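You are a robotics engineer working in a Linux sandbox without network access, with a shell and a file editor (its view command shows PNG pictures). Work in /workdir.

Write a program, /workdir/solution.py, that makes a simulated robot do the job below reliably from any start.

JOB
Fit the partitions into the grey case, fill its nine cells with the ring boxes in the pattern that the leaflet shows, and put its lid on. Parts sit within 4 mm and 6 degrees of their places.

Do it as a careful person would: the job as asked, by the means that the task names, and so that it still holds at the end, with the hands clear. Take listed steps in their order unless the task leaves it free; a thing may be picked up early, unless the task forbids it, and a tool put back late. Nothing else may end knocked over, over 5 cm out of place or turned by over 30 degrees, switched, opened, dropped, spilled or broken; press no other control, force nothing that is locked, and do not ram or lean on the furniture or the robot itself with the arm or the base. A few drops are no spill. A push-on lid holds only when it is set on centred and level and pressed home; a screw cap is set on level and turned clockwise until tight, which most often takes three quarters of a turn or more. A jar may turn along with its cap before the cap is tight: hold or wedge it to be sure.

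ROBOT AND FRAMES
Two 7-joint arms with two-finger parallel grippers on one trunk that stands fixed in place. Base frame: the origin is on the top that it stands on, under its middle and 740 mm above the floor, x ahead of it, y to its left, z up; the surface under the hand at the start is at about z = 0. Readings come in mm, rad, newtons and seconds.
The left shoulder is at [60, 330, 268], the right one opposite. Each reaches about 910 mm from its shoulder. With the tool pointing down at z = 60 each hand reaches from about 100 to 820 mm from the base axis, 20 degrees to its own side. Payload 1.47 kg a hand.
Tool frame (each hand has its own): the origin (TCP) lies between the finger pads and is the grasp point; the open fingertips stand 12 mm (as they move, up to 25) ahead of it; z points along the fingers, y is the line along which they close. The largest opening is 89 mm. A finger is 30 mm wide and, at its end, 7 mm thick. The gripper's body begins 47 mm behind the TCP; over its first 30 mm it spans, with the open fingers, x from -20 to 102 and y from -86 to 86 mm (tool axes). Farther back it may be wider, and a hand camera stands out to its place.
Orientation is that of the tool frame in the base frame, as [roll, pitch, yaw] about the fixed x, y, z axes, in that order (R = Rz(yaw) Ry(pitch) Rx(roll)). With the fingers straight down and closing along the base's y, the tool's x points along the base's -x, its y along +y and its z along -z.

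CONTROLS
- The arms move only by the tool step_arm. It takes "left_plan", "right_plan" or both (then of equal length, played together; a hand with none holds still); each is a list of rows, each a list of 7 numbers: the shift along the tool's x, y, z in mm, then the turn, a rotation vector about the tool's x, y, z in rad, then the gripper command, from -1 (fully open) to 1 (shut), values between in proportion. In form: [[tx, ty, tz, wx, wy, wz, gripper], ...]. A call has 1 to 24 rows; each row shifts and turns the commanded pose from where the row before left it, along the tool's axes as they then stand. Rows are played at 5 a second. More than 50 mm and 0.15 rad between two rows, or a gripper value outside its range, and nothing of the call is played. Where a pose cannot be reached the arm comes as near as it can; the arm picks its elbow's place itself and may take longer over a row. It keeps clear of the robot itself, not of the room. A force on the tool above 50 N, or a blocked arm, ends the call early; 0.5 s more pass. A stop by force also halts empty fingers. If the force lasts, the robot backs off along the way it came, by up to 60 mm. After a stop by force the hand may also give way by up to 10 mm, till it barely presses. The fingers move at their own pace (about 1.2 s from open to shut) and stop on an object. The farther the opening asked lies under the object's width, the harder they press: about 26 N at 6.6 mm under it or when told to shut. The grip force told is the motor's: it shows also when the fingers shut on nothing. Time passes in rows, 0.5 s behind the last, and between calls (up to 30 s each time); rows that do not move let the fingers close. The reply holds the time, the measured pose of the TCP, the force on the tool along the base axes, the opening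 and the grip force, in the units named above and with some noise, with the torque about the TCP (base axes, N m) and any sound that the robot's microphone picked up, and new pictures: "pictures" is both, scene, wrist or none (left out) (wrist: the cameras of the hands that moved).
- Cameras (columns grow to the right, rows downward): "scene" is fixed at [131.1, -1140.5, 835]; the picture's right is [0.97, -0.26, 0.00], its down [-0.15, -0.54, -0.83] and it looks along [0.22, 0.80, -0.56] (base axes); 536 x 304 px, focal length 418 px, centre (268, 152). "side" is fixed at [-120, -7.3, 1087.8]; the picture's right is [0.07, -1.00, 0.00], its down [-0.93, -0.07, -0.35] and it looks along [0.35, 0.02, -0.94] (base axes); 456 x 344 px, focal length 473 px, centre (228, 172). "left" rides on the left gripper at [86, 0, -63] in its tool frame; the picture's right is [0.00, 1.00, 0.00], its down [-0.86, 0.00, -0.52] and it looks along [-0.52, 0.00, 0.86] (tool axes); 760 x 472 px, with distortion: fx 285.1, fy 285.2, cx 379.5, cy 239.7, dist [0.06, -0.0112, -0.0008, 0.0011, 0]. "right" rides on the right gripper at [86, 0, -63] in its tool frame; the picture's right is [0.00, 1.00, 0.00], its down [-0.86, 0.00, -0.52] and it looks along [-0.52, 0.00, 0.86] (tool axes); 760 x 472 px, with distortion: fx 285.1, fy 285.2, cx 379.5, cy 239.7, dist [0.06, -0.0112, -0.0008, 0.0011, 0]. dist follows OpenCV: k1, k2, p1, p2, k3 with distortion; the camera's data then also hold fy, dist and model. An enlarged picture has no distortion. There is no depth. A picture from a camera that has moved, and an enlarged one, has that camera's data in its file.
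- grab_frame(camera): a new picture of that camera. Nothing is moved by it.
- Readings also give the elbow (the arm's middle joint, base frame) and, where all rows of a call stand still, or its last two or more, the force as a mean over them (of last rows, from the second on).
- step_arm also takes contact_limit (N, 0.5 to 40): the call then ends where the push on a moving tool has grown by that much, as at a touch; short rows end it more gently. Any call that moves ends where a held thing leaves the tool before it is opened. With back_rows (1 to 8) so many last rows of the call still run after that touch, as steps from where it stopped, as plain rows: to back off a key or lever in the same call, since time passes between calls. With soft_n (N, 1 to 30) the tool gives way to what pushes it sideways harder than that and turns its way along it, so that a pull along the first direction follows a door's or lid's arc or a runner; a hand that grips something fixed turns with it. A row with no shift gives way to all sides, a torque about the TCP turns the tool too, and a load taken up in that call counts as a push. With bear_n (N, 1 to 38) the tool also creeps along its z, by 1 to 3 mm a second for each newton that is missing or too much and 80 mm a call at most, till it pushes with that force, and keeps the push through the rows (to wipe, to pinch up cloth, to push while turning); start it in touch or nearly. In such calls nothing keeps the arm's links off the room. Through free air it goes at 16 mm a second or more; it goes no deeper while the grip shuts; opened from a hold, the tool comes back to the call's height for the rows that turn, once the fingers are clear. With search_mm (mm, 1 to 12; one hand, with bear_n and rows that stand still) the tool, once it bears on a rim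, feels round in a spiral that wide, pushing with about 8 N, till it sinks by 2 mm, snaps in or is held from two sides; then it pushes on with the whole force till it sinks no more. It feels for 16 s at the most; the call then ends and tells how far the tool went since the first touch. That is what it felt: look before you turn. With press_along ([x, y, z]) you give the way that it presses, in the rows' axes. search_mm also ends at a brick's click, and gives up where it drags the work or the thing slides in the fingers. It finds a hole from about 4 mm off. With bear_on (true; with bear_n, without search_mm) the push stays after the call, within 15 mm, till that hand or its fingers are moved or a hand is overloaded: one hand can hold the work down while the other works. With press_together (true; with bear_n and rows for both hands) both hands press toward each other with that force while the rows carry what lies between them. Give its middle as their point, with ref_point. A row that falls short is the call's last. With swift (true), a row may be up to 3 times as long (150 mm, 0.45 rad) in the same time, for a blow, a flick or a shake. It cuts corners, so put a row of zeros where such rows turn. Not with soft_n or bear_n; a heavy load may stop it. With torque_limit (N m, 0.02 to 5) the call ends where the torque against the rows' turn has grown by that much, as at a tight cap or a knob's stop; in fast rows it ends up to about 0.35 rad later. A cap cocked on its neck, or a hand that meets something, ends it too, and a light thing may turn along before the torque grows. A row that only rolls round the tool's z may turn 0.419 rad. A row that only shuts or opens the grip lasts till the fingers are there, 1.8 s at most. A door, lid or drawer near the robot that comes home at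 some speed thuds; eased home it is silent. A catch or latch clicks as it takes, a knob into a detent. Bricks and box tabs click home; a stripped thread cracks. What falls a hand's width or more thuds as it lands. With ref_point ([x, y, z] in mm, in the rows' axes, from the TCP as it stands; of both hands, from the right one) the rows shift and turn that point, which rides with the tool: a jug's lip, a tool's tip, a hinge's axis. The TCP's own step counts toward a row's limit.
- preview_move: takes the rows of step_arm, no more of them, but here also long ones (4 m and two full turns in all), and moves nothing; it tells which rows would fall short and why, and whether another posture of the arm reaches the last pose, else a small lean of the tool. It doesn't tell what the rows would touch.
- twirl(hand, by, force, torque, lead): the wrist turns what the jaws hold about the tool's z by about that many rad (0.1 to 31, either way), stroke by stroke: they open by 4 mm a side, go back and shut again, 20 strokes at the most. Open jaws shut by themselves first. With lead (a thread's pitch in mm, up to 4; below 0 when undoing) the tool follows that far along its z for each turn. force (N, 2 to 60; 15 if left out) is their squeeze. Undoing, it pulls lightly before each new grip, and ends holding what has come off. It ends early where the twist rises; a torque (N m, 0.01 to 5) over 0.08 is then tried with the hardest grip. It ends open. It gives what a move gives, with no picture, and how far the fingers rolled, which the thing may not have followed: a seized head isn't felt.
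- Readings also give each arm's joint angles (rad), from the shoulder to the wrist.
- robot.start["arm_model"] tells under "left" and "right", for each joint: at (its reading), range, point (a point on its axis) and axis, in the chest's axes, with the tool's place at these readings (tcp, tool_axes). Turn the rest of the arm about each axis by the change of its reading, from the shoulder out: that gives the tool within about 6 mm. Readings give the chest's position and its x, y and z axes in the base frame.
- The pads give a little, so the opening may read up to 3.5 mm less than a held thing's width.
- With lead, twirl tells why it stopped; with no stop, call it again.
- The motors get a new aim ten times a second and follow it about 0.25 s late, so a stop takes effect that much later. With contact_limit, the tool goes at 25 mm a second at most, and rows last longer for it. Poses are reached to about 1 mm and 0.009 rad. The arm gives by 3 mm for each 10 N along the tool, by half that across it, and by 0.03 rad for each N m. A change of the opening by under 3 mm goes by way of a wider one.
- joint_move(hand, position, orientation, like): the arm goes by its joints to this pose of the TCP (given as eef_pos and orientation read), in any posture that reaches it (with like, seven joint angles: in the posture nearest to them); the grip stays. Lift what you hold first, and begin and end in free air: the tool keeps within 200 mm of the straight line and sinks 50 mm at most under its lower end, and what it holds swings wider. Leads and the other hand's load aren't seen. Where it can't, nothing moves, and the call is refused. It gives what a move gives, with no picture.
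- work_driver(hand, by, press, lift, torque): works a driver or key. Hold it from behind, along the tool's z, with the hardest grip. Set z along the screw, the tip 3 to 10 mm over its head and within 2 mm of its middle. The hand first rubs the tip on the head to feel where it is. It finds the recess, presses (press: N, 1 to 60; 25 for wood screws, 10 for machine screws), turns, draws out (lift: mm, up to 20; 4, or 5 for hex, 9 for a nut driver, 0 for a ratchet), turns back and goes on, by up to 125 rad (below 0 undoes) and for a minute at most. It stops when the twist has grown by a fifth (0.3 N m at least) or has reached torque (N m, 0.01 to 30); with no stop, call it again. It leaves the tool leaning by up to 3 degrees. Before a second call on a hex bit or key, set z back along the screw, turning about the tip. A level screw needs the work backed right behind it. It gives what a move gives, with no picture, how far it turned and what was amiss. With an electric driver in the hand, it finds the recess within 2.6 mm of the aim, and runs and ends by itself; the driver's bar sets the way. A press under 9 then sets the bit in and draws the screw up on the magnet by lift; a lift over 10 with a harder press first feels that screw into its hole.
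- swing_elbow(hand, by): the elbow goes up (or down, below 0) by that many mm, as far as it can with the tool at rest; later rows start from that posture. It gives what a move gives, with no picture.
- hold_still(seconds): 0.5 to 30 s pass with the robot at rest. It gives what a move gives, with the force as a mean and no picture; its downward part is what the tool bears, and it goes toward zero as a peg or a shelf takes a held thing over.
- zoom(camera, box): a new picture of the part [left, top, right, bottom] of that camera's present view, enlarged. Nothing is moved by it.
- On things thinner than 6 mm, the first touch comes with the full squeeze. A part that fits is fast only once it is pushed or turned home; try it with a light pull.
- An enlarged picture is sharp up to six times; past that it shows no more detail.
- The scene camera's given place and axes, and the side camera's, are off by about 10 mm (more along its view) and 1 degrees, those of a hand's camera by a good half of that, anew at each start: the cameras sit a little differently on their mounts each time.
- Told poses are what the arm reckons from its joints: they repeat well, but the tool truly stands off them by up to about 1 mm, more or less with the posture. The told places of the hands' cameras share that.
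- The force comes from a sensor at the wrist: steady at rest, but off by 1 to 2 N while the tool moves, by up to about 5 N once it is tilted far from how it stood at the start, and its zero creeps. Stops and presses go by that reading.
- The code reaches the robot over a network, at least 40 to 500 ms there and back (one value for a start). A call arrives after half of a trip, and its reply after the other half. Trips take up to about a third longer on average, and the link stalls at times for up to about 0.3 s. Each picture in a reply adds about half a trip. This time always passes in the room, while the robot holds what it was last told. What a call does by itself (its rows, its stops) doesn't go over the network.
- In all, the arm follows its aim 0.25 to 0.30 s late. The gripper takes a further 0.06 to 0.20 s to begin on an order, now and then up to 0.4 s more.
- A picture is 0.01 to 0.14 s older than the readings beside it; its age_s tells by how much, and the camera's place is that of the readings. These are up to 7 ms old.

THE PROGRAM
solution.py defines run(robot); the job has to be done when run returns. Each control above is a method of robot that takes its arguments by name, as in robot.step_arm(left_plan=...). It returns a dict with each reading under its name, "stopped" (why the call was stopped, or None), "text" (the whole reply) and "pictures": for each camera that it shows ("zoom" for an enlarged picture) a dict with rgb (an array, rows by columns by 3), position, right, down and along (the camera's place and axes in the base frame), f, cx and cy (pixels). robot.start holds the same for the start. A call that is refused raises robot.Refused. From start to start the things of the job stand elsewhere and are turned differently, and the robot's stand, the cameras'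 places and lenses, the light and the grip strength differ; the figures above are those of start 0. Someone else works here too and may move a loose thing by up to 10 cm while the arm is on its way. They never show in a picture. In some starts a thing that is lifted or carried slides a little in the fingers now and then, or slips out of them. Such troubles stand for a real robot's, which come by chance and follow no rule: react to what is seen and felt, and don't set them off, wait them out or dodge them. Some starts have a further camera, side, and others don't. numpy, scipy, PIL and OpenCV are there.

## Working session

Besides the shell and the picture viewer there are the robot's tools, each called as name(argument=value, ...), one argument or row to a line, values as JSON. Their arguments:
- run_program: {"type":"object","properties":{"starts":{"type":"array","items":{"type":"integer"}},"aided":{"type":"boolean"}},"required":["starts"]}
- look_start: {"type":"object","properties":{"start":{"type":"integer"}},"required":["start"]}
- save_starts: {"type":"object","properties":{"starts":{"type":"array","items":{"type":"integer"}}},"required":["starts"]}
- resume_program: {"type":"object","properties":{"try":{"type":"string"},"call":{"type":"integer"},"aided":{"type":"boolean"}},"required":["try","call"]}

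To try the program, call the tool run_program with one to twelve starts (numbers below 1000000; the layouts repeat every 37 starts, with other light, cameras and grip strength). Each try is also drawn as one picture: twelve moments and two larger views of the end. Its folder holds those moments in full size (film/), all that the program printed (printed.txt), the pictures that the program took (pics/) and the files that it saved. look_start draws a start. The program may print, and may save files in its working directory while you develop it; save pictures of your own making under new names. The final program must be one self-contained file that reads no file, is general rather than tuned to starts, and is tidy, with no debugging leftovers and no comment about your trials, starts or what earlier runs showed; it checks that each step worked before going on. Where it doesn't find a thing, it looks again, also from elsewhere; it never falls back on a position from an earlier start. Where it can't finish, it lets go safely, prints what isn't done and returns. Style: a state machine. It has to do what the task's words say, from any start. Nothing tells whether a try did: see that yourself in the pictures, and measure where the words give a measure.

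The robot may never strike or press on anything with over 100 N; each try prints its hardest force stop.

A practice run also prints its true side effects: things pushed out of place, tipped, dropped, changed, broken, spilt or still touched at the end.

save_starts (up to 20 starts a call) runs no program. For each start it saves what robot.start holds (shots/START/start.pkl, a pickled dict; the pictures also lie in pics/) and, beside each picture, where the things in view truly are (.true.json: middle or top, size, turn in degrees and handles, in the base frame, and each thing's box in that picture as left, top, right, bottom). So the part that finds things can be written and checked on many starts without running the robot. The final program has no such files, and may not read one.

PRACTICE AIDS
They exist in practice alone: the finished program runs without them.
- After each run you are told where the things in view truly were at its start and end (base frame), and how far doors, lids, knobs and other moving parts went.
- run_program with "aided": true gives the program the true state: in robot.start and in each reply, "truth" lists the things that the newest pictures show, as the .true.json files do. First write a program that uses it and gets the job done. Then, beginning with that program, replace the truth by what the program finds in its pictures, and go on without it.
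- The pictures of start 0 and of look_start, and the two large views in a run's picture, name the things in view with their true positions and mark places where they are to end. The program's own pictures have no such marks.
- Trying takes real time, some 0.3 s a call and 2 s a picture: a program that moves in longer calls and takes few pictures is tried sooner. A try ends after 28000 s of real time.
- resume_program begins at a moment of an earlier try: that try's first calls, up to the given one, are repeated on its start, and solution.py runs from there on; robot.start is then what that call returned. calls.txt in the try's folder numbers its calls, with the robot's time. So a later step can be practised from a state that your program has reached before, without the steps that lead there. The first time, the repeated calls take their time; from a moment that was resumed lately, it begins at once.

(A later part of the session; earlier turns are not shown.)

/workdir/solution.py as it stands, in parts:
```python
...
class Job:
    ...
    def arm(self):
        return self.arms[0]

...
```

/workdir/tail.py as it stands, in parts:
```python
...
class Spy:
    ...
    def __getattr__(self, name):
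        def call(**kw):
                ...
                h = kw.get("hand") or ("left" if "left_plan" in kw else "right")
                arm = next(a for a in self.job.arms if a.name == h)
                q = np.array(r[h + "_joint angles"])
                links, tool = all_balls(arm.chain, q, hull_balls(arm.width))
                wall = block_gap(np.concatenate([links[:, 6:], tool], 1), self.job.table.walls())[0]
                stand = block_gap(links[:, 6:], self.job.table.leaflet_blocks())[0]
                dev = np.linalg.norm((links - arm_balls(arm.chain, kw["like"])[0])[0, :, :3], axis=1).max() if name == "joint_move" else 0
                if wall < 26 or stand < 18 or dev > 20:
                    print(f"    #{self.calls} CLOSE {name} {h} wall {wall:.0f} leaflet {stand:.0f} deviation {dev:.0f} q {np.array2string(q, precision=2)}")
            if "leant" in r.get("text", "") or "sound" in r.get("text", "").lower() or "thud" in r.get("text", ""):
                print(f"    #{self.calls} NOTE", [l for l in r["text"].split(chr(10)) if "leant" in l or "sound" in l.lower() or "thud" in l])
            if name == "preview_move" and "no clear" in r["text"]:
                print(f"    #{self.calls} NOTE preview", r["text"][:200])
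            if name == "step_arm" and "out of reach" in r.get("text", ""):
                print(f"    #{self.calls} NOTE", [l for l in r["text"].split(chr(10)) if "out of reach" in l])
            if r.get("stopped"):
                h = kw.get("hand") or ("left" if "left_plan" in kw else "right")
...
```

run_program(
  starts=[20,26,29,30,32,34,1,12],
  aided=true,
)

```text
start 20: the program ran to its end; ended at 281 s after 143 calls; force stops 0; side effects: none; picture: runs/044_start20/film.png
truly, at the start (base frame, mm): long partition middle [179.0, 135.0, 17.0], turned -90.0 degrees; short partition middle [247.0, 135.0, 17.0], turned -90.0 degrees; long partition middle [213.0, 135.0, 17.0], turned -90.0 degrees; short partition middle [281.0, 135.0, 17.0], turned -90.0 degrees; red ring box middle [17.0, 454.0, 20.0], turned -81.0 degrees; green ring box middle [430.0, 774.0, 20.0], turned -115.0 degrees; blue ring box middle [218.0, 570.0, 20.0], turned 73.0 degrees; cream ring box middle [399.0, 693.0, 20.0], turned -61.0 degrees; yellow ring box middle [367.0, 600.0, 20.0], turned -72.0 degrees; cream ring box middle [148.0, 792.0, 20.0], turned 178.0 degrees; blue ring box middle [111.0, 466.0, 20.0], turned -121.0 degrees; green ring box middle [210.0, 691.0, 20.0], turned -165.0 degrees; red ring box middle [18.0, 602.0, 20.0], turned 38.0 degrees; window lid middle [455.0, 69.0, 24.0], turned -153.0 degrees; keeper disc middle [395.0, -115.0, 8.0], turned -90.0 degrees; small tape reel middle [440.0, -205.0, 10.0], turned -90.0 degrees
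truly, at the end (base frame, mm): long partition middle [291.0, 268.0, 20.0], turned 23.0 degrees; short partition middle [247.0, 135.0, 17.0], turned -90.0 degrees; long partition middle [344.0, 390.0, 14.0], turned -90.0 degrees; short partition middle [281.0, 135.0, 17.0], turned -90.0 degrees; red ring box middle [17.0, 454.0, 20.0], turned -81.0 degrees; green ring box middle [430.0, 774.0, 20.0], turned -115.0 degrees; blue ring box middle [218.0, 570.0, 20.0], turned 73.0 degrees; cream ring box middle [399.0, 693.0, 20.0], turned -61.0 degrees; yellow ring box middle [367.0, 600.0, 20.0], turned -72.0 degrees; cream ring box middle [148.0, 792.0, 20.0], turned 178.0 degrees; blue ring box middle [111.0, 466.0, 20.0], turned -121.0 degrees; green ring box middle [210.0, 691.0, 20.0], turned -165.0 degrees; red ring box middle [18.0, 602.0, 20.0], turned 38.0 degrees; window lid middle [455.0, 69.0, 24.0], turned -153.0 degrees; tape feed leaflet middle [589.0, -330.0, 133.0], turned -90.0 degrees; case leaflet middle [573.0, 488.0, 133.0], turned -89.0 degrees
staged_carry: staged
staged_carry: staged
search: no way was found for the left arm
search: no way was found for the left arm
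Not done: long partition at (-28, 0) in the case; short partition at (0, 34) in the case; short partition at (0, -34) in the case; blue ring box at (5
END t 281 calls 143 pics 34 cpu 75

start 26: the program ran to its end; ended at 376 s after 169 calls; force stops 0; side effects: none; picture: runs/044_start26/film.png
truly, at the start (base frame, mm): long partition middle [229.0, -315.0, 17.0], turned -90.0 degrees; short partition middle [297.0, -315.0, 17.0], turned -90.0 degrees; long partition middle [263.0, -315.0, 17.0], turned -90.0 degrees; short partition middle [331.0, -315.0, 17.0], turned -90.0 degrees; red ring box middle [470.0, 104.0, 20.0], turned -97.0 degrees; green ring box middle [310.0, 130.0, 20.0], turned 98.0 degrees; blue ring box middle [170.0, -146.0, 20.0], turned -48.0 degrees; cream ring box middle [213.0, 305.0, 20.0], turned -173.0 degrees; yellow ring box middle [109.0, 132.0, 20.0], turned -73.0 degrees; cream ring box middle [516.0, 328.0, 20.0], turned 58.0 degrees; blue ring box middle [388.0, 250.0, 20.0], turned 3.0 degrees; green ring box middle [248.0, 202.0, 20.0], turned 174.0 degrees; red ring box middle [191.0, 67.0, 20.0], turned 122.0 degrees; window lid middle [525.0, -377.0, 24.0], turned -170.0 degrees; case leaflet middle [627.0, 22.0, 133.0], turned -89.0 degrees; trade case middle [365.0, -60.0, 13.0], turned -90.0 degrees
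truly, at the end (base frame, mm): long partition middle [337.0, -59.0, 14.0], turned -90.0 degrees; short partition middle [366.0, -25.0, 14.0], turned 0.0 degrees; long partition middle [394.0, -59.0, 14.0], turned -90.0 degrees; short partition middle [366.0, -93.0, 14.0], turned 0.0 degrees; red ring box middle [470.0, 104.0, 20.0], turned -97.0 degrees; green ring box middle [310.0, 130.0, 20.0], turned 98.0 degrees; blue ring box middle [170.0, -146.0, 20.0], turned -48.0 degrees; cream ring box middle [213.0, 305.0, 20.0], turned -173.0 degrees; yellow ring box middle [109.0, 132.0, 20.0], turned -73.0 degrees; cream ring box middle [516.0, 328.0, 20.0], turned 58.0 degrees; blue ring box middle [388.0, 250.0, 20.0], turned 3.0 degrees; green ring box middle [248.0, 202.0, 20.0], turned 174.0 degrees; red ring box middle [191.0, 67.0, 20.0], turned 122.0 degrees; window lid middle [525.0, -377.0, 24.0], turned -170.0 degrees; trade case middle [366.0, -59.0, 13.0], turned -90.0 degrees; case leaflet middle [627.0, 22.0, 133.0], turned -89.0 degrees
staged_carry: staged
staged_carry: staged
staged_carry: staged
staged_carry: staged
Not done: blue ring box at (56, 68) in the case; green ring box at (56, 0) in the case; red ring box at (56, -68) in the case; cream ring box at (0, 6
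END t 376 calls 169 pics 41 cpu 64

start 29: the program ran to its end; ended at 343 s after 158 calls; force stops 0; side effects: none; picture: runs/044_start29/film.png
truly, at the start (base frame, mm): long partition middle [179.0, -265.0, 17.0], turned -90.0 degrees; short partition middle [247.0, -265.0, 17.0], turned -90.0 degrees; long partition middle [213.0, -265.0, 17.0], turned -90.0 degrees; short partition middle [281.0, -265.0, 17.0], turned -90.0 degrees; red ring box middle [301.0, 287.0, 20.0], turned -80.0 degrees; green ring box middle [389.0, 312.0, 20.0], turned -5.0 degrees; blue ring box middle [62.0, 95.0, 20.0], turned -3.0 degrees; cream ring box middle [134.0, -53.0, 20.0], turned -53.0 degrees; yellow ring box middle [400.0, 234.0, 20.0], turned -52.0 degrees; cream ring box middle [274.0, 190.0, 20.0], turned 175.0 degrees; blue ring box middle [140.0, 448.0, 20.0], turned -170.0 degrees; green ring box middle [301.0, 454.0, 20.0], turned 19.0 degrees; red ring box middle [80.0, 190.0, 20.0], turned -45.0 degrees; window lid middle [479.0, -349.0, 24.0], turned 171.0 degrees; case leaflet middle [558.0, 10.0, 133.0], turned -91.0 degrees; trade case middle [315.0, -10.0, 13.0], turned -90.0 degrees
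truly, at the end (base frame, mm): long partition middle [288.0, -11.0, 14.0], turned -90.0 degrees; short partition middle [316.0, -45.0, 14.0], turned 0.0 degrees; long partition middle [344.0, -11.0, 14.0], turned -90.0 degrees; short partition middle [316.0, 23.0, 14.0], turned 0.0 degrees; red ring box middle [301.0, 287.0, 20.0], turned -80.0 degrees; green ring box middle [389.0, 312.0, 20.0], turned -5.0 degrees; blue ring box middle [62.0, 95.0, 20.0], turned -3.0 degrees; cream ring box middle [134.0, -53.0, 20.0], turned -53.0 degrees; yellow ring box middle [400.0, 234.0, 20.0], turned -52.0 degrees; cream ring box middle [274.0, 190.0, 20.0], turned 175.0 degrees; blue ring box middle [140.0, 448.0, 20.0], turned -170.0 degrees; green ring box middle [301.0, 454.0, 20.0], turned 19.0 degrees; red ring box middle [80.0, 190.0, 20.0], turned -45.0 degrees; window lid middle [479.0, -349.0, 24.0], turned 171.0 degrees; trade case middle [316.0, -10.0, 13.0], turned -90.0 degrees; case leaflet middle [558.0, 10.0, 133.0], turned -91.0 degrees
staged_carry: staged
staged_carry: staged
staged_carry: staged
staged_carry: staged
Not done: blue ring box at (56, 68) in the case; green ring box at (56, 0) in the case; red ring box at (56, -68) in the case; cream ring box at (0, 6
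END t 343 calls 158 pics 41 cpu 70

start 30: the program ran to its end; ended at 316 s after 156 calls; force stops 0; side effects: none; picture: runs/044_start30/film.png
truly, at the start (base frame, mm): long partition middle [179.0, -315.0, 17.0], turned -90.0 degrees; short partition middle [247.0, -315.0, 17.0], turned -90.0 degrees; long partition middle [213.0, -315.0, 17.0], turned -90.0 degrees; short partition middle [281.0, -315.0, 17.0], turned -90.0 degrees; red ring box middle [273.0, 293.0, 20.0], turned 25.0 degrees; green ring box middle [386.0, 422.0, 20.0], turned -28.0 degrees; blue ring box middle [312.0, 189.0, 20.0], turned -108.0 degrees; cream ring box middle [231.0, 126.0, 20.0], turned -169.0 degrees; yellow ring box middle [127.0, 190.0, 20.0], turned 126.0 degrees; cream ring box middle [412.0, 152.0, 20.0], turned 161.0 degrees; blue ring box middle [133.0, -3.0, 20.0], turned -66.0 degrees; green ring box middle [78.0, -169.0, 20.0], turned -177.0 degrees; red ring box middle [174.0, 305.0, 20.0], turned -161.0 degrees; window lid middle [463.0, -345.0, 24.0], turned -149.0 degrees; case leaflet middle [571.0, 52.0, 133.0], turned -93.0 degrees; trade case middle [315.0, -60.0, 13.0], turned -90.0 degrees
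truly, at the end (base frame, mm): long partition middle [287.0, -59.0, 14.0], turned 90.0 degrees; short partition middle [316.0, -93.0, 14.0], turned 0.0 degrees; long partition middle [344.0, -59.0, 14.0], turned -90.0 degrees; short partition middle [316.0, -25.0, 14.0], turned 0.0 degrees; red ring box middle [273.0, 293.0, 20.0], turned 25.0 degrees; green ring box middle [386.0, 422.0, 20.0], turned -28.0 degrees; blue ring box middle [312.0, 189.0, 20.0], turned -108.0 degrees; cream ring box middle [231.0, 126.0, 20.0], turned -169.0 degrees; yellow ring box middle [127.0, 190.0, 20.0], turned 126.0 degrees; cream ring box middle [412.0, 152.0, 20.0], turned 161.0 degrees; blue ring box middle [133.0, -3.0, 20.0], turned -66.0 degrees; green ring box middle [78.0, -169.0, 20.0], turned -177.0 degrees; red ring box middle [174.0, 305.0, 20.0], turned -161.0 degrees; window lid middle [463.0, -345.0, 24.0], turned -149.0 degrees; trade case middle [316.0, -59.0, 13.0], turned -90.0 degrees; case leaflet middle [571.0, 52.0, 133.0], turned -93.0 degrees
staged_carry: staged
staged_carry: staged
staged_carry: staged
staged_carry: staged
Not done: blue ring box at (56, 68) in the case; green ring box at (56, 0) in the case; red ring box at (56, -68) in the case; cream ring box at (0, 6
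END t 316 calls 156 pics 38 cpu 61

start 32: the program ran to its end; ended at 399 s after 188 calls; force stops 0; side effects: none; picture: runs/044_start32/film.png
truly, at the start (base frame, mm): long partition middle [179.0, -265.0, 17.0], turned -90.0 degrees; short partition middle [247.0, -265.0, 17.0], turned -90.0 degrees; long partition middle [213.0, -265.0, 17.0], turned -90.0 degrees; short partition middle [281.0, -265.0, 17.0], turned -90.0 degrees; red ring box middle [190.0, 233.0, 20.0], turned -5.0 degrees; green ring box middle [483.0, 352.0, 20.0], turned -81.0 degrees; blue ring box middle [120.0, 77.0, 20.0], turned 155.0 degrees; cream ring box middle [207.0, 312.0, 20.0], turned -28.0 degrees; yellow ring box middle [388.0, 182.0, 20.0], turned 39.0 degrees; cream ring box middle [329.0, 271.0, 20.0], turned 26.0 degrees; blue ring box middle [89.0, -85.0, 20.0], turned 65.0 degrees; green ring box middle [169.0, -118.0, 20.0], turned -71.0 degrees; red ring box middle [360.0, 419.0, 20.0], turned -151.0 degrees; window lid middle [447.0, -301.0, 24.0], turned -21.0 degrees; case leaflet middle [563.0, 72.0, 133.0], turned -90.0 degrees; trade case middle [315.0, -10.0, 13.0], turned -90.0 degrees
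truly, at the end (base frame, mm): long partition middle [287.0, -11.0, 14.0], turned -90.0 degrees; short partition middle [316.0, -45.0, 14.0], turned 0.0 degrees; long partition middle [343.0, -11.0, 14.0], turned -90.0 degrees; short partition middle [316.0, 23.0, 14.0], turned 0.0 degrees; red ring box middle [190.0, 233.0, 20.0], turned -5.0 degrees; green ring box middle [483.0, 352.0, 20.0], turned -81.0 degrees; blue ring box middle [120.0, 77.0, 20.0], turned 155.0 degrees; cream ring box middle [207.0, 312.0, 20.0], turned -28.0 degrees; yellow ring box middle [388.0, 182.0, 20.0], turned 39.0 degrees; cream ring box middle [329.0, 271.0, 20.0], turned 26.0 degrees; blue ring box middle [89.0, -85.0, 20.0], turned 65.0 degrees; green ring box middle [169.0, -118.0, 20.0], turned -71.0 degrees; red ring box middle [360.0, 419.0, 20.0], turned -151.0 degrees; window lid middle [447.0, -301.0, 24.0], turned -21.0 degrees; trade case middle [316.0, -11.0, 13.0], turned -90.0 degrees; case leaflet middle [563.0, 72.0, 133.0], turned -90.0 degrees
staged_carry: staged
staged_carry: staged
staged_carry: staged
staged_carry: staged
Not done: blue ring box at (56, 68) in the case; green ring box at (56, 0) in the case; red ring box at (56, -68) in the case; cream ring box at (0, 6
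END t 399 calls 188 pics 44 cpu 71

start 34: the program ran to its end; ended at 351 s after 167 calls; force stops 0; side effects: none; picture: runs/044_start34/film.png
truly, at the start (base frame, mm): long partition middle [229.0, -315.0, 17.0], turned -90.0 degrees; short partition middle [297.0, -315.0, 17.0], turned -90.0 degrees; long partition middle [263.0, -315.0, 17.0], turned -90.0 degrees; short partition middle [331.0, -315.0, 17.0], turned -90.0 degrees; red ring box middle [281.0, 425.0, 20.0], turned 163.0 degrees; green ring box middle [460.0, 236.0, 20.0], turned -138.0 degrees; blue ring box middle [216.0, 113.0, 20.0], turned -23.0 degrees; cream ring box middle [265.0, 317.0, 20.0], turned -60.0 degrees; yellow ring box middle [365.0, 137.0, 20.0], turned -133.0 degrees; cream ring box middle [204.0, -81.0, 20.0], turned -142.0 degrees; blue ring box middle [472.0, 101.0, 20.0], turned -37.0 degrees; green ring box middle [110.0, 79.0, 20.0], turned 33.0 degrees; red ring box middle [406.0, 359.0, 20.0], turned 30.0 degrees; window lid middle [534.0, -371.0, 24.0], turned -169.0 degrees; trade case middle [365.0, -60.0, 13.0], turned -90.0 degrees; case leaflet middle [626.0, 18.0, 133.0], turned -90.0 degrees
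truly, at the end (base frame, mm): long partition middle [338.0, -61.0, 14.0], turned -90.0 degrees; short partition middle [366.0, -27.0, 14.0], turned 0.0 degrees; long partition middle [394.0, -60.0, 14.0], turned 90.0 degrees; short partition middle [366.0, -95.0, 14.0], turned 0.0 degrees; red ring box middle [281.0, 425.0, 20.0], turned 163.0 degrees; green ring box middle [460.0, 236.0, 20.0], turned -138.0 degrees; blue ring box middle [216.0, 113.0, 20.0], turned -23.0 degrees; cream ring box middle [265.0, 317.0, 20.0], turned -60.0 degrees; yellow ring box middle [365.0, 137.0, 20.0], turned -133.0 degrees; cream ring box middle [204.0, -81.0, 20.0], turned -142.0 degrees; blue ring box middle [472.0, 101.0, 20.0], turned -37.0 degrees; green ring box middle [110.0, 79.0, 20.0], turned 33.0 degrees; red ring box middle [406.0, 359.0, 20.0], turned 30.0 degrees; window lid middle [534.0, -371.0, 24.0], turned -169.0 degrees; trade case middle [366.0, -60.0, 13.0], turned -90.0 degrees; case leaflet middle [626.0, 18.0, 133.0], turned -90.0 degrees
staged_carry: staged
staged_carry: staged
staged_carry: staged
staged_carry: staged
Not done: blue ring box at (56, 68) in the case; green ring box at (56, 0) in the case; red ring box at (56, -68) in the case; cream ring box at (0, 6
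END t 351 calls 167 pics 40 cpu 69

start 1: the program ran to its end; ended at 438 s after 218 calls; force stops 0; side effects: none; picture: runs/044_start1/film.png
truly, at the start (base frame, mm): long partition middle [229.0, -315.0, 17.0], turned -90.0 degrees; short partition middle [297.0, -304.0, 17.0], turned -90.0 degrees; long partition middle [263.0, -315.0, 17.0], turned -90.0 degrees; short partition middle [331.0, -315.0, 17.0], turned -90.0 degrees; red ring box middle [251.0, 162.0, 20.0], turned -152.0 degrees; green ring box middle [289.0, 252.0, 20.0], turned -148.0 degrees; blue ring box middle [217.0, -137.0, 20.0], turned -74.0 degrees; cream ring box middle [381.0, 139.0, 20.0], turned 34.0 degrees; yellow ring box middle [158.0, -51.0, 20.0], turned -95.0 degrees; cream ring box middle [162.0, 155.0, 20.0], turned -167.0 degrees; blue ring box middle [461.0, 344.0, 20.0], turned 26.0 degrees; green ring box middle [122.0, 223.0, 20.0], turned 165.0 degrees; red ring box middle [426.0, 264.0, 20.0], turned -80.0 degrees; window lid middle [513.0, -370.0, 24.0], turned 81.0 degrees; case leaflet middle [611.0, 17.0, 133.0], turned -92.0 degrees; trade case middle [365.0, -60.0, 13.0], turned -90.0 degrees
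truly, at the end (base frame, mm): long partition middle [337.0, -59.0, 14.0], turned -90.0 degrees; short partition middle [366.0, -93.0, 14.0], turned 0.0 degrees; long partition middle [394.0, -59.0, 14.0], turned -90.0 degrees; short partition middle [366.0, -25.0, 14.0], turned 0.0 degrees; red ring box middle [251.0, 162.0, 20.0], turned -152.0 degrees; green ring box middle [289.0, 252.0, 20.0], turned -148.0 degrees; blue ring box middle [217.0, -137.0, 20.0], turned -74.0 degrees; cream ring box middle [381.0, 139.0, 20.0], turned 34.0 degrees; yellow ring box middle [158.0, -51.0, 20.0], turned -95.0 degrees; cream ring box middle [162.0, 155.0, 20.0], turned -167.0 degrees; blue ring box middle [461.0, 344.0, 20.0], turned 26.0 degrees; green ring box middle [122.0, 223.0, 20.0], turned 165.0 degrees; red ring box middle [426.0, 264.0, 20.0], turned -80.0 degrees; window lid middle [513.0, -370.0, 24.0], turned 81.0 degrees; trade case middle [366.0, -59.0, 13.0], turned -90.0 degrees; case leaflet middle [611.0, 17.0, 133.0], turned -92.0 degrees
staged_carry: staged
staged_carry: staged
search: no way was found for the right arm
staged_carry: staged
staged_carry: staged
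Not done: blue ring box at (56, 68) in the case; green ring box at (56, 0) in the case; red ring box at (56, -68) in the case; cream ring box at (0, 6
END t 438 calls 218 pics 53 cpu 91

start 12: the program ran to its end; ended at 399 s after 171 calls; force stops 0; side effects: none; picture: runs/044_start12/film.png
truly, at the start (base frame, mm): long partition middle [229.0, -365.0, 17.0], turned -90.0 degrees; short partition middle [297.0, -365.0, 17.0], turned -90.0 degrees; long partition middle [263.0, -365.0, 17.0], turned -90.0 degrees; short partition middle [330.0, -357.0, 17.0], turned -90.0 degrees; red ring box middle [224.0, 170.0, 20.0], turned 179.0 degrees; green ring box middle [440.0, 251.0, 20.0], turned -159.0 degrees; blue ring box middle [265.0, 52.0, 20.0], turned -164.0 degrees; cream ring box middle [356.0, 181.0, 20.0], turned -145.0 degrees; yellow ring box middle [345.0, 95.0, 20.0], turned 8.0 degrees; cream ring box middle [121.0, 243.0, 20.0], turned -179.0 degrees; blue ring box middle [122.0, -44.0, 20.0], turned -61.0 degrees; green ring box middle [206.0, -146.0, 20.0], turned -134.0 degrees; red ring box middle [399.0, 326.0, 20.0], turned 81.0 degrees; window lid middle [530.0, -424.0, 24.0], turned -63.0 degrees; case leaflet middle [588.0, -36.0, 133.0], turned -84.0 degrees; trade case middle [365.0, -110.0, 13.0], turned -90.0 degrees
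truly, at the end (base frame, mm): long partition middle [337.0, -111.0, 14.0], turned -90.0 degrees; short partition middle [366.0, -77.0, 14.0], turned 0.0 degrees; long partition middle [393.0, -111.0, 14.0], turned -90.0 degrees; short partition middle [370.0, -251.0, 18.0], turned -46.0 degrees; red ring box middle [224.0, 170.0, 20.0], turned 179.0 degrees; green ring box middle [440.0, 251.0, 20.0], turned -159.0 degrees; blue ring box middle [265.0, 52.0, 20.0], turned -164.0 degrees; cream ring box middle [356.0, 181.0, 20.0], turned -145.0 degrees; yellow ring box middle [345.0, 95.0, 20.0], turned 8.0 degrees; cream ring box middle [121.0, 243.0, 20.0], turned -179.0 degrees; blue ring box middle [122.0, -44.0, 20.0], turned -61.0 degrees; green ring box middle [206.0, -146.0, 20.0], turned -134.0 degrees; red ring box middle [399.0, 326.0, 20.0], turned 81.0 degrees; window lid middle [530.0, -424.0, 24.0], turned -63.0 degrees
staged_carry: staged
staged_carry: staged
staged_carry: staged
search: no way was found for the right arm
search: the left arm was stopped on its way
Not done: short partition at (0, -34) in the case; blue ring box at (56, 68) in the case; green ring box at (56, 0) in the case; red ring box at (56, 
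END t 399 calls 171 pics 42 cpu 83
```

```bash
cd /workdir; for r in 044_start20 044_start12; do echo == $r; n=$(grep -n "STAGED fall" runs/$r/log.txt | tail -1 | cut -d: -f1); sed -n "$n,\$p" runs/$r/log.txt | grep -vE "choose$|^      |saw " | cut -c1-230 | head -48; done; grep -n -B3 -A3 "stopped joint_move" runs/044_start12/log.txt | cut -c1-330
```

```text
== 044_start20
    STAGED fall of long partition 0.5506470397469508 [300.5 293.9 102.7]
staged_carry: staged
[149s #71] recover
[149s #71] search
    pic 18 call 73 tool [299.7 278.8 240.7]
[152s #73] examine
    pic 19 call 75 tool [287.  192.  204.8]
    pic 20 call 77 tool [287.2 362.2 205.3]
    pic 21 call 79 tool [295.  277.1 180. ]
    pic 22 call 81 tool [296.6 277.2 180.5]
    sighting [295.2 276.8   0. ] yaw 24.0 tilt 0.0
    last part long partition [290.7 267.6  20.8] yaw 22.8 tilt 104.8 err [-0.3 -0.4  0.8] yaw -0.2 [([291.0, 268.0, 20.0], 109), ([344.0, 390.0, 14.0], 0)]
    cpu 5.4
[165s #81] search
    pic 23 call 83 tool [189.7 118.9 240.5]
[175s #83] search
    #84 REFUSED joint_move left [ 13.5 -17.5 240.2] it found no way there; nothing moved
    #87 REFUSED joint_move left [ 13.5 -17.5 240.2] it found no way there; nothing moved
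    #89 REFUSED joint_move left [ 13.5 -17.5 240.2] it found no way there; nothing moved
    #90 REFUSED joint_move left [ 13.5 -17.5 240.2] it found no way there; nothing moved
search: no way was found for the left arm
[183s #90] recover
[183s #90] search
    pic 24 call 95 tool [-14.3 763.7 239.9]
[191s #95] search
    pic 25 call 100 tool [530.4 822.4 221.1]
[199s #100] search
    pic 26 call 105 tool [595.9  22.3 239.5]
[208s #105] search
    pic 27 call 110 tool [-37.7 256.2 268.1]
[217s #110] search
    pic 28 call 114 tool [229.3 752.3 240.2]
[226s #114] search
    pic 29 call 117 tool [285.1 -96.  239.8]
[233s #117] search
    pic 30 call 119 tool [186.7 132.8 240.1]
[238s #119] search
    pic 31 call 122 tool [230.  873.2 268.8]
[246s #122] search
    pic 32 call 125 tool [498.2 812.1 293. ]
[251s #125] search
    #128 REFUSED joint_move left [ 13.5  -7.5 240.2] it found no way there; nothing moved
    #131 REFUSED joint_move left [ 13.5  -7.5 240.2] it found no way there; nothing moved
    #133 REFUSED joint_move left [ 13.5  -7.5 240.2] it found no way there; nothing moved
    #134 REFUSED joint_move left [ 13.5  -7.5 240.2] it found no way there; nothing moved
search: no way was found for the left arm
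[264s #134] recover
[264s #134] search
== 044_start12
    STAGED fall of short partition 0.4940653613746448 [ 380.3 -242.1  113.5]
staged_carry: staged
[218s #94] recover
[218s #94] search
    pic 24 call 96 tool [ 320.8 -365.6  240.8]
[221s #96] examine
    pic 25 call 98 tool [ 392.  -318.2  206.1]
    pic 26 call 100 tool [ 392.2 -154.5  205.8]
    pic 27 call 102 tool [ 367.1 -234.3  181.1]
    pic 28 call 104 tool [ 369.2 -239.6  180.9]
    sighting [ 369.4 -236.8    0. ] yaw 132.0 tilt 0.0
    last part short partition [ 368.3 -250.8   18.4] yaw 134.8 tilt 99.0 err [-0.7  0.2  0.4] yaw -0.2 [([297.0, -365.0, 17.0], 0), ([369.0, -251.0, 18.0], 100)]
    cpu 5.4
    -> short partition at (0, 34) in the case: right cost 2.6 from [ 295.6 -364.4   17. ] yaw -90.0 tilt 0.0 grasp [ 3.  -0.  21.7] w 3 open 14.0 tilt 0
[242s #104] approach
    pic 29 call 108 tool [ 294.6 -366.6  113.8]
    measure short partition: [ 296.7 -365.8   17. ] yaw -89.8 tilt 0.0 err [-0.3 -0.8  0. ] yaw 0.2
[254s #108] reach
[259s #109] grasp
[264s #111] carry
[266s #112] line_up
    pic 30 call 114 tool [365.5 -76.2  68.2]
    held: [363.6 -75.8  46. ] yaw -0.4 tilt 0.4 err [-0.4  1.2 -0. ] yaw -0.4 vs expected [0.9 0.4 0. ] yaw -0.2 tilt 0.0
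    case ok True moved [0.1 0.3] 0.35 err [0.1 1.1] 0.18
[269s #114] set_partition
    #116 stopped step_arm: stopped in row 16 (right hand): the force on the tool changed by as much as was asked; the commanded pose now lies on the row's line, as far along as the tool got pos [371.7 -75.8  60.9] F [-0.8  0.1  0.
    #117 stopped step_arm: stopped in row 11 (right hand): the force on the tool changed by as much as was asked; the commanded pose now lies on the row's line, as far along as the tool got pos [369.3 -76.1  36.2] F [-0.1  0.2  1.
    lowered: gap -0.1 F [-0.1  0.2  1.1] T [-1.  6. -3.]
[278s #117] release
[282s #119] verify
    pic 31 call 121 tool [ 367.1 -136.7   96.3]
    case ok True moved [0.8 0. ] -0.01 err [-1.1  1.2] 0.16
    in_place True: [ 0.4 -0.5  1.2] yaw -0.0 tilt 0.3
[283s #121] search
    #122 REFUSED joint_move right [ 12.2  21.8 240.7] it found no way there; nothing moved
    #125 REFUSED joint_move right [ 12.2  21.8 240.7] it found no way there; nothing moved
    #127 REFUSED joint_move right [ 12.2  21.8 240.7] it found no way there; nothing moved
    #128 REFUSED joint_move right [ 12.2  21.8 240.7] it found no way there; nothing moved
search: no way was found for the right arm
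[290s #128] recover
[290s #128] search
    pic 32 call 131 tool [ 238.7 -409.7  241.2]
[296s #131] search
    #136 CLOSE joint_move left wall 52 leaflet 275 deviation 22 q [-1.07 -0.62  0.81  2.38  0.46  1.26 -2.1 ]
    pic 33 call 137 tool [410.1 370.4 240.8]
[311s #137] search
    #139 CLOSE joint_move left wall 106 leaflet 350 deviation 31 q [-1.06 -1.11  0.59  2.45  0.71  1.81 -1.44]
    #140 CLOSE joint_move left wall 14 leaflet 450 deviation 470 q [ 0.11 -1.33  0.21  2.22 -0.18  2.11  0.5 ]
221-    #139 CLOSE joint_move left wall 106 leaflet 350 deviation 31 q [-1.06 -1.11  0.59  2.45  0.71  1.81 -1.44]
222-    #140 CLOSE joint_move left wall 14 leaflet 450 deviation 470 q [ 0.11 -1.33  0.21  2.22 -0.18  2.11  0.5 ]
223-    #140 NOTE ['the left forearm leant on something, up to 69 N']
224:    #140 stopped joint_move: stopped (left hand): the arm was blocked (forearm on something outside); the commanded pose is now the measured one pos [114.5 332.7 441.6] F [-0.6  0.2  0. ] w 8.0
225-search: the left arm was stopped on its way
226-[322s #140] recover
227-[322s #140] choose
```

```bash
cd /workdir && sed -n 214,260p runs/044_start12/log.txt | cut -c1-260; sed -n 90,190p src/c_room.py; cat src/b_kin.py
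```

```text
[296s #131] search
    #136 CLOSE joint_move left wall 52 leaflet 275 deviation 22 q [-1.07 -0.62  0.81  2.38  0.46  1.26 -2.1 ]
    pic 33 call 137 tool [410.1 370.4 240.8]
    saw 1, known 13
      red ring box [398.2 326.6  20. ] err [-0.8  0.6  0. ] yaw -0.4
[311s #137] choose
[311s #137] search
    #139 CLOSE joint_move left wall 106 leaflet 350 deviation 31 q [-1.06 -1.11  0.59  2.45  0.71  1.81 -1.44]
    #140 CLOSE joint_move left wall 14 leaflet 450 deviation 470 q [ 0.11 -1.33  0.21  2.22 -0.18  2.11  0.5 ]
    #140 NOTE ['the left forearm leant on something, up to 69 N']
    #140 stopped joint_move: stopped (left hand): the arm was blocked (forearm on something outside); the commanded pose is now the measured one pos [114.5 332.7 441.6] F [-0.6  0.2  0. ] w 8.0
search: the left arm was stopped on its way
[322s #140] recover
[322s #140] choose
[322s #140] search
    pic 34 call 142 tool [207.7 203.  269.4]
    saw 3, known 14
      blue ring box [120.8 -44.9  20. ] err [-1.2 -0.9  0. ] yaw 0.0
      red ring box [223.3 169.8  20. ] err [-0.7 -0.2  0. ] yaw 0.3
      cream ring box [120.9 243.3  20. ] err [-0.1  0.3  0. ] yaw 0.2
[325s #142] choose
[325s #142] search
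    pic 35 call 146 tool [ 169.3 -146.5  295.5]
    saw 0, known 14
[335s #146] choose
[335s #146] search
    pic 36 call 152 tool [ 657.4 -477.8  240.9]
    saw 1, known 14
      lid [ 528.7 -423.6   14. ] err [-1.3  0.4  0. ] yaw 0.5
[351s #152] choose
[351s #152] search
    pic 37 call 157 tool [  -8.5 -579.9  240.7]
    saw 0, known 14
[361s #157] choose
[361s #157] search
    pic 38 call 161 tool [419.3 222.1 295.6]
    saw 1, known 14
      green ring box [439.  251.7  20. ] err [-1.   0.7  0. ] yaw 0.0
[372s #161] choose
[372s #161] search
    pic 39 call 164 tool [ 330.7 -589.3  241.2]
    saw 0, known 14
[378s #164] choose
[378s #164] search
[378s #164] choose
[378s #164] search
    pic 40 call 167 tool [169.1 321.4 296.2]
    MARGINS = np.array([32.0, 130.0, 5.0, 26.0, 25.0, 25.0, 10.0])

    def __init__(self, chain, opening, load, walls, stands, things, other_arm):
        self.chain, self.walls, self.stands, self.things, self.other_arm = chain, walls, stands, things, other_arm
        rough = np.vstack([hull_balls(opening), load[::3]])
        self.tool, self.rough = np.vstack([rough, tool_balls(opening), load]), len(rough)

    def slack(self, joints, arm_only=False):
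        """By how much each posture is clear beyond each margin."""
        links, tool = all_balls(self.chain, joints, self.tool[:self.rough] if arm_only else self.tool)
        moving, rough, fine = links[:, FOOT.stop - 1:], tool[:, :self.rough], tool[:, self.rough:]
        both = np.concatenate([moving, rough], 1)
        arms = np.min([ball_gap(np.concatenate([links[:, FAR_LINKS], rough], 1), links[:, FOOT]),
                       ball_gap(rough, links[:, 7:18]) + 16, ball_gap(both, self.other_arm)], 0)
        gaps = [block_gap(both, self.walls), moving[:, :, 2].min(1), ball_gap(both, POST_BALLS), arms,
                block_gap(moving, self.stands)]
        if not arm_only:
            gaps += [block_gap(fine, self.stands), block_gap(fine, self.things)]
        return np.column_stack(gaps) - self.MARGINS[:len(gaps)]

    def crowding(self, joints):
        """The cost of each posture for coming near something. The robot guards itself, so that margin may be cut."""
        slack = self.slack(joints, arm_only=True)
        return np.where((slack > (0, 0, 0, -22, 0)).all(1), 2.0 * np.exp(-np.maximum(slack.min(1), -22) / 12), np.inf)

    def best_postures(self, target, near=None, count=3):
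        """A few clear postures for the pose, unlike each other, as (cost, joints), the best first."""
        found = self.chain.postures(target)[::2]
        if not len(found):
            return []
        to_limit = np.minimum(found - self.chain.low, self.chain.high - found)
        cost = ((600 - self.chain.forward(found)[1][:, 2]) / 300 + 0.25 * found[:, 2] ** 2 + 0.25 * found[:, 4] ** 2
                + 1.5 * np.exp(-to_limit / 0.2).sum(1) + 3.0 * np.exp(-np.abs(found[:, 5]) / 0.2)
                + 1.5 * np.exp(-(found[:, 3] - 0.4) / 0.25))
        if near is not None:
            cost += 0.15 * np.abs(found - near).sum(1)
        keep = cost < cost.min() + 3.5
        found, cost = found[keep], cost[keep] + self.crowding(found[keep])
        best = []
        while len(best) < count and np.isfinite(cost.min()):
            best.append((cost.min(), found[cost.argmin()]))
            cost[np.abs(found - best[-1][1]).max(1) < 0.6] = np.inf
        return best

    def passable(self, way, floor):
        for a, b in zip(way, way[1:]):
            between = line_points(a, b, 0.04)
            if (self.slack(between[::6]) < floor).any() or (self.slack(between) < floor).any():
                return False
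        return True

    def route(self, start, goal, retry=0):
        """Postures to go through, by straight joint moves; None if no way is found. Each retry gives another way."""
        floor = np.minimum(0.0, self.slack(np.array([start, goal])).min(0) - 2)
        ends = [(start, goal)]
        for height in (0, 25, 60, 130, 220):
            if height:
                lifted = [self.chain.follow(q, raised(self.chain.tool(q), height)) for q in (start, goal)]
                ends.append(tuple(old if new is None else new for old, new in zip(ends[-1], lifted)))
            a, b = ends[-1]
            low = [self.chain.tool(q)[2, 3] for q in (a, b)]
            middle = self.chain.tool((a + b) / 2)
            bowed = self.chain.follow((a + b) / 2, raised(middle, max(0.0, max(low) - middle[2, 3])))
            for way in ([start, a, b, goal], [start, a, bowed, b, goal]):
                if retry < 2 and height >= 100 * retry and all(q is not None for q in way) and self.passable(way, floor):
                    return way[1:]
        trees = [[[end[0], lifted] for lifted in end if self.passable([end[0], lifted], floor)] for end in zip(*ends)]
        way = self.wander(trees, floor, np.random.default_rng(retry))
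        return None if way is None else self.shortened(way, floor)[1:]

    def wander(self, trees, floor, dice):
        """Grows the lists of clear ways that lead out from both ends, ever more widely, till two of them meet."""
        start, goal = (tree[0][0] for tree in trees)
        for attempt in range(900):
            grown, other = trees[attempt % 2], trees[1 - attempt % 2]
            target = start + (goal - start) * dice.random() + dice.normal(0, 0.25 + min(1.2, attempt / 150), 7)
            target = np.clip(target, self.chain.low + 0.1, self.chain.high - 0.1)
            way = min(grown, key=lambda way: math.dist(way[-1], target))
            target = way[-1] + (target - way[-1]) * min(1.0, 1.2 / math.dist(way[-1], target))
            if self.slack(target[None]).min() > 5 and self.passable([way[-1], target], floor):
                grown.append(way + [target])
                rest = min(other, key=lambda way: math.dist(way[-1], target))
                if self.passable([target, rest[-1]], floor):
                    return (grown[-1] + rest[::-1])[::1 - 2 * (attempt % 2)]
        return None

    def shortened(self, way, floor):
        """The way without the postures that can be skipped; the lifted ones at its ends stay."""
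        short, last = way[:2], 1
        while last < len(way) - 2:
            last = next(i for i in range(len(way) - 2, last, -1) if i == last + 1 or self.passable([way[last], way[i]], floor))
            short.append(way[last])
        return short + way[-1:]

# ---------------------------------------------------------------- arm kinematics

def turns(axis, angles):
    """A stack of rotations about y (axis 1) or z (axis 2)."""
    angles = np.asarray(angles, float)
    i, j = (axis + 1) % 3, (axis + 2) % 3
    result = np.zeros(angles.shape + (3, 3))
    result[..., axis, axis] = 1
    result[..., i, i] = result[..., j, j] = np.cos(angles)
    result[..., j, i] = np.sin(angles)
    result[..., i, j] = -result[..., j, i]
    return result


class Chain:
    """One arm. With all joints at zero it stands upright and its axes run along z, y, z, y, z, y, z."""

    def __init__(self, model, chest):
        frame, points, axes = pose(chest), [], []
        for point, axis, at in zip(model["point"], model["axis"], model["at"]):
            axis = np.array(axis) / np.linalg.norm(axis)
            points.append(apply(frame, point))
            axes.append(frame[:3, :3] @ axis)
            frame = frame @ pose(point) @ pose(matrix=rot(-axis * at)) @ pose(-np.array(point))
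        plane = np.array([1.0, 0.0, 1.0])
        self.sign = np.array([np.sign(axis[2 - i % 2]) for i, axis in enumerate(axes)])
        self.low, self.high = np.array(model["range"]).T
        self.shoulder = points[0]
        self.upper = (points[3] - points[0]) * plane
        self.fore = (points[4] - points[3]) * plane
        self.hand = (apply(frame, model["tcp"]) - points[4]) * plane
        self.mount = np.round(frame[:3, :3] @ np.array(model["tool_axes"]).T)

    def forward(self, joints):
        """Link rotations (n, 7, 3, 3) and the places of elbow, wrist and TCP for a stack of postures."""
        angles = np.atleast_2d(joints) * self.sign
        links = list(itertools.accumulate((turns(2 - i % 2, angles[:, i]) for i in range(7)), np.matmul))
        elbow = self.shoulder + links[2] @ self.upper
        wrist = elbow + links[3] @ self.fore
        return np.stack(links, 1), elbow, wrist, wrist + links[5] @ self.hand

    def tool(self, joints):
        links, _, _, tcp = self.forward(joints)
        return pose(tcp[0], links[0, 6] @ self.mount)

    def postures(self, target, margin=0.04):
        """All postures that reach the pose, sampled along the last joint."""
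        last = np.arange(self.low[6], self.high[6], 0.025)
        sixth = target[:3, :3] @ self.mount.T @ turns(2, -last)
        span = target[:3, 3] - sixth @ self.hand - self.shoulder
        length = np.linalg.norm(span, axis=1)
        along, hinge = span / length[:, None], sixth[:, :, 1]
        a, b = np.linalg.norm(self.upper), np.linalg.norm(self.fore)
        found = []
        with np.errstate(invalid="ignore", divide="ignore"):
            bend = (np.arccos((length ** 2 - a * a - b * b) / (2 * a * b))
                    + math.atan2(self.upper[0], self.upper[2]) - math.atan2(self.fore[0], self.fore[2]))
            inner = self.upper + turns(1, bend) @ self.fore
            slant = np.arctan2(inner[:, 0], inner[:, 2])
            overlap = (hinge * along).sum(1)
            size = np.sqrt(1 - overlap ** 2)
            first = (hinge - overlap[:, None] * along) / size[:, None]
            swivel = np.arccos(-overlap / (size * np.tan(bend - slant)))
            for side in (1, -1):
                across = np.cos(swivel)[:, None] * first + side * np.sin(swivel)[:, None] * np.cross(along, first)
                third = np.stack([across, np.cross(along, across), along], 2) @ turns(1, -slant)
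                rest = (third @ turns(1, bend)).transpose(0, 2, 1) @ sixth
                for lean in (1, -1):
                    found.append(np.stack([
                        np.arctan2(lean * third[:, 1, 2], lean * third[:, 0, 2]), lean * np.arccos(third[:, 2, 2]),
                        np.arctan2(lean * third[:, 2, 1], -lean * third[:, 2, 0]), bend,
                        np.arctan2(-rest[:, 0, 1], rest[:, 1, 1]), np.arctan2(-rest[:, 2, 0], rest[:, 2, 2]),
                        last], 1) * self.sign)
            found = np.concatenate(found)
            return found[((found > self.low + margin) & (found < self.high - margin)).all(1)]

    def follow(self, joints, target):
        """The posture that small joint steps lead to on the way to a nearby pose; None if it is out of reach."""
        joints = np.array(joints, float)
        for _ in range(40):
            links, elbow, wrist, tcp = (part[0] for part in self.forward(joints))
            error = np.r_[(target[:3, 3] - tcp) / 300, rotvec(target[:3, :3] @ (links[6] @ self.mount).T)]
            size = np.linalg.norm(error)
            if size < 2e-4:
                return joints
            axes = np.array([links[i][:, 2 - i % 2] for i in range(7)]) * self.sign[:, None]
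            levers = tcp - np.array([self.shoulder] * 3 + [elbow, wrist, wrist, tcp])
            jacobian = np.hstack([np.cross(axes, levers) / 300, axes]).T
            joints += jacobian.T @ np.linalg.solve(jacobian @ jacobian.T + 1e-4 * np.eye(6), error * min(1, 0.12 / size))
            if (joints < self.low).any() or (joints > self.high).any():
                break
        return None
```

```bash
cd /workdir && grep -h "CLOSE joint_move" runs/0[34]*/log.txt | awk '{d=$10; if (d>=60) print}' | cut -c1-200 | head -20; echo; grep -h "CLOSE joint_move" runs/0[34]*/log.txt | wc -l; grep -l "leant" runs/*/log.txt runs/*/printed.txt; ls runs/044_start12 runs/044_start12/film; sed -n 134,146p runs/044_start12/calls.txt
```

```text
    #61 CLOSE joint_move right wall 182 leaflet 651 deviation 87 q [ 2.2  -1.14 -0.5   2.77  0.8   2.28 -0.98]
    #2 CLOSE joint_move right wall 256 leaflet 325 deviation 61 q [ 0.8  -0.01  0.12  1.96  0.01  1.19 -2.22]
    #2 CLOSE joint_move right wall 256 leaflet 325 deviation 61 q [ 0.8  -0.01  0.12  1.96  0.01  1.19 -2.22]
    #472 CLOSE joint_move right wall 41 leaflet 455 deviation 121 q [-0.05 -0.78 -0.71  1.06  0.15  2.34  0.21]
    #2 CLOSE joint_move right wall 256 leaflet 325 deviation 61 q [ 0.8  -0.01  0.12  1.96  0.01  1.19 -2.22]
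    #365 CLOSE joint_move right wall 108 leaflet 161 deviation 127 q [ 0.21  0.72  0.1   0.81 -0.28  1.62 -2.69]
    #567 CLOSE joint_move right wall 93 leaflet 286 deviation 84 q [-0.04  0.51 -0.13  1.09  0.07  1.53 -0.95]
    #568 CLOSE joint_move right wall 94 leaflet 236 deviation 279 q [-0.02  0.38 -0.01  1.29  0.18  1.4  -0.64]
    #588 CLOSE joint_move right wall 88 leaflet 206 deviation 147 q [ 0.39  0.36 -0.43  1.46 -0.01  1.1  -1.83]
    #676 CLOSE joint_move right wall 85 leaflet 230 deviation 94 q [-0.06  0.44  0.12  1.2   0.18  1.32  2.19]
    #684 CLOSE joint_move left wall 87 leaflet 206 deviation 78 q [ 0.29  0.45 -0.46  1.28 -0.03  1.22 -2.36]
    #687 CLOSE joint_move right wall 85 leaflet 210 deviation 122 q [ 0.39  0.34 -0.46  1.52  0.03  1.01 -1.8 ]
    #709 CLOSE joint_move left wall 86 leaflet 191 deviation 100 q [ 0.33  0.36 -0.39  1.37  0.28  1.2   1.58]
    #727 CLOSE joint_move right wall 104 leaflet 447 deviation 218 q [-0.25 -0.85 -0.12  1.88  0.57  2.44  0.16]
    #2 CLOSE joint_move right wall 256 leaflet 325 deviation 61 q [ 0.8  -0.01  0.12  1.95  0.    1.2  -2.22]
    #384 CLOSE joint_move left wall 157 leaflet 407 deviation 301 q [ 2.99 -0.89  0.08  1.89  2.52 -1.18 -2.29]
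    #385 CLOSE joint_move left wall 143 leaflet 405 deviation 93 q [ 2.5  -0.98 -0.01  2.04  2.5  -0.2  -2.68]
    #391 CLOSE joint_move left wall 99 leaflet 452 deviation 216 q [ 2.56 -0.8   0.53  1.99  2.12 -1.1  -2.41]
    #557 CLOSE joint_move left wall 153 leaflet 243 deviation 255 q [ 0.16  0.58 -0.56  0.87  0.33  1.6   0.87]
    #657 CLOSE joint_move left wall 148 leaflet 185 deviation 375 q [ 0.15  0.45  0.15  1.21 -0.18  1.26 -1.46]

73
runs/044_start12/log.txt
runs/006_start2/printed.txt
runs/015_start49/printed.txt
runs/044_start12:
calls.txt
film
film.png
log.txt
log2.pkl
pics
printed.txt
solution.py

runs/044_start12/film:
00_0s.png
01_22s.png
02_48s.png
03_82s.png
04_107s.png
05_133s.png
06_168s.png
07_202s.png
08_237s.png
09_294s.png
10_350s.png
11_399s.png
134 316.0 s joint_move
135 317.8 s joint_move
136 322.2 s joint_move
137 325.1 s joint_move
138 325.4 s grab_frame
139 330.1 s joint_move
140 333.0 s joint_move
141 334.8 s joint_move
142 335.0 s grab_frame
143 341.9 s joint_move
144 343.4 s joint_move
145 346.8 s joint_move
146 350.1 s joint_move
```

```bash
cd /workdir && python - <<'EOF'
s=open('runs/044_start12/solution.py').read()
old='''deviation {dev:.0f} q {np.array2string(q, precision=2)}")'''
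new='''deviation {dev:.0f} q {np.array2string(q, precision=2)}",
                          f"from {np.array2string(arm.joints, precision=2)} like {np.array2string(np.array(kw.get('like', [])), precision=2)} reach {self.job.table.reach}")'''
assert old in s
open('solution.py','w').write(s.replace(old,new))
t=open('tail.py').read(); open('tail.py','w').write(t.replace(old,new))
EOF
grep -n "reach \[" runs/044_start12/log.txt | cut -c1-200; sed -n 1,12p runs/044_start12/printed.txt | cut -c1-200
```

```text
2:    case [ 359.1 -108.1    0. ] yaw -0.4 tilt 0.0 leaflet [488.  -57.6   0. ] yaw 6.0 tilt 0.0 reach [717.4 445.9] [('right', False, array([0., 0., 0., 0., 0., 0.])), ('left', False, array([0., 0., 
59:    case [ 364.2 -109.7    0. ] yaw -0.1 tilt 0.0 leaflet [491.3 -46.1   0. ] yaw 6.0 tilt 0.0 reach [739.9 482.9] [('left', True, array([ 2.4,  1.9, -4.5, -0.5,  1. , -0. ])), ('right', True, arra
staged_carry: staged
staged_carry: staged
staged_carry: staged
search: no way was found for the right arm
search: the left arm was stopped on its way
Not done: short partition at (0, -34) in the case; blue ring box at (56, 68) in the case; green ring box at (56, 0) in the case; red ring box at (56, 
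END t 399 calls 171 pics 42 cpu 83 
```

run_program(
  starts=[12],
  aided=true,
)

```text
start 12: the program ran to its end; ended at 428 s after 183 calls; force stops 0; side effects: none; picture: runs/045_start12/film.png
truly, at the start (base frame, mm): long partition middle [229.0, -365.0, 17.0], turned -90.0 degrees; short partition middle [297.0, -365.0, 17.0], turned -90.0 degrees; long partition middle [263.0, -365.0, 17.0], turned -90.0 degrees; short partition middle [330.0, -357.0, 17.0], turned -90.0 degrees; red ring box middle [224.0, 170.0, 20.0], turned 179.0 degrees; green ring box middle [440.0, 251.0, 20.0], turned -159.0 degrees; blue ring box middle [265.0, 52.0, 20.0], turned -164.0 degrees; cream ring box middle [356.0, 181.0, 20.0], turned -145.0 degrees; yellow ring box middle [345.0, 95.0, 20.0], turned 8.0 degrees; cream ring box middle [121.0, 243.0, 20.0], turned -179.0 degrees; blue ring box middle [122.0, -44.0, 20.0], turned -61.0 degrees; green ring box middle [206.0, -146.0, 20.0], turned -134.0 degrees; red ring box middle [399.0, 326.0, 20.0], turned 81.0 degrees; window lid middle [530.0, -424.0, 24.0], turned -63.0 degrees; case leaflet middle [588.0, -36.0, 133.0], turned -84.0 degrees; trade case middle [365.0, -110.0, 13.0], turned -90.0 degrees
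truly, at the end (base frame, mm): long partition middle [338.0, -110.0, 14.0], turned 90.0 degrees; short partition middle [366.0, -76.0, 14.0], turned 0.0 degrees; long partition middle [393.0, -110.0, 14.0], turned -90.0 degrees; short partition middle [369.0, -251.0, 18.0], turned -45.0 degrees; red ring box middle [224.0, 170.0, 20.0], turned 179.0 degrees; green ring box middle [440.0, 251.0, 20.0], turned -159.0 degrees; blue ring box middle [265.0, 52.0, 20.0], turned -164.0 degrees; cream ring box middle [356.0, 181.0, 20.0], turned -145.0 degrees; yellow ring box middle [345.0, 95.0, 20.0], turned 8.0 degrees; cream ring box middle [121.0, 243.0, 20.0], turned -179.0 degrees; blue ring box middle [122.0, -44.0, 20.0], turned -61.0 degrees; green ring box middle [206.0, -146.0, 20.0], turned -134.0 degrees; red ring box middle [399.0, 326.0, 20.0], turned 81.0 degrees; window lid middle [530.0, -424.0, 24.0], turned -63.0 degrees
staged_carry: staged
staged_carry: staged
staged_carry: staged
search: no way was found for the right arm
Not done: short partition at (0, -34) in the case; blue ring box at (56, 68) in the case; green ring box at (56, 0) in the case; red ring box at (56, 
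END t 427 calls 183 pics 43 cpu 87
```

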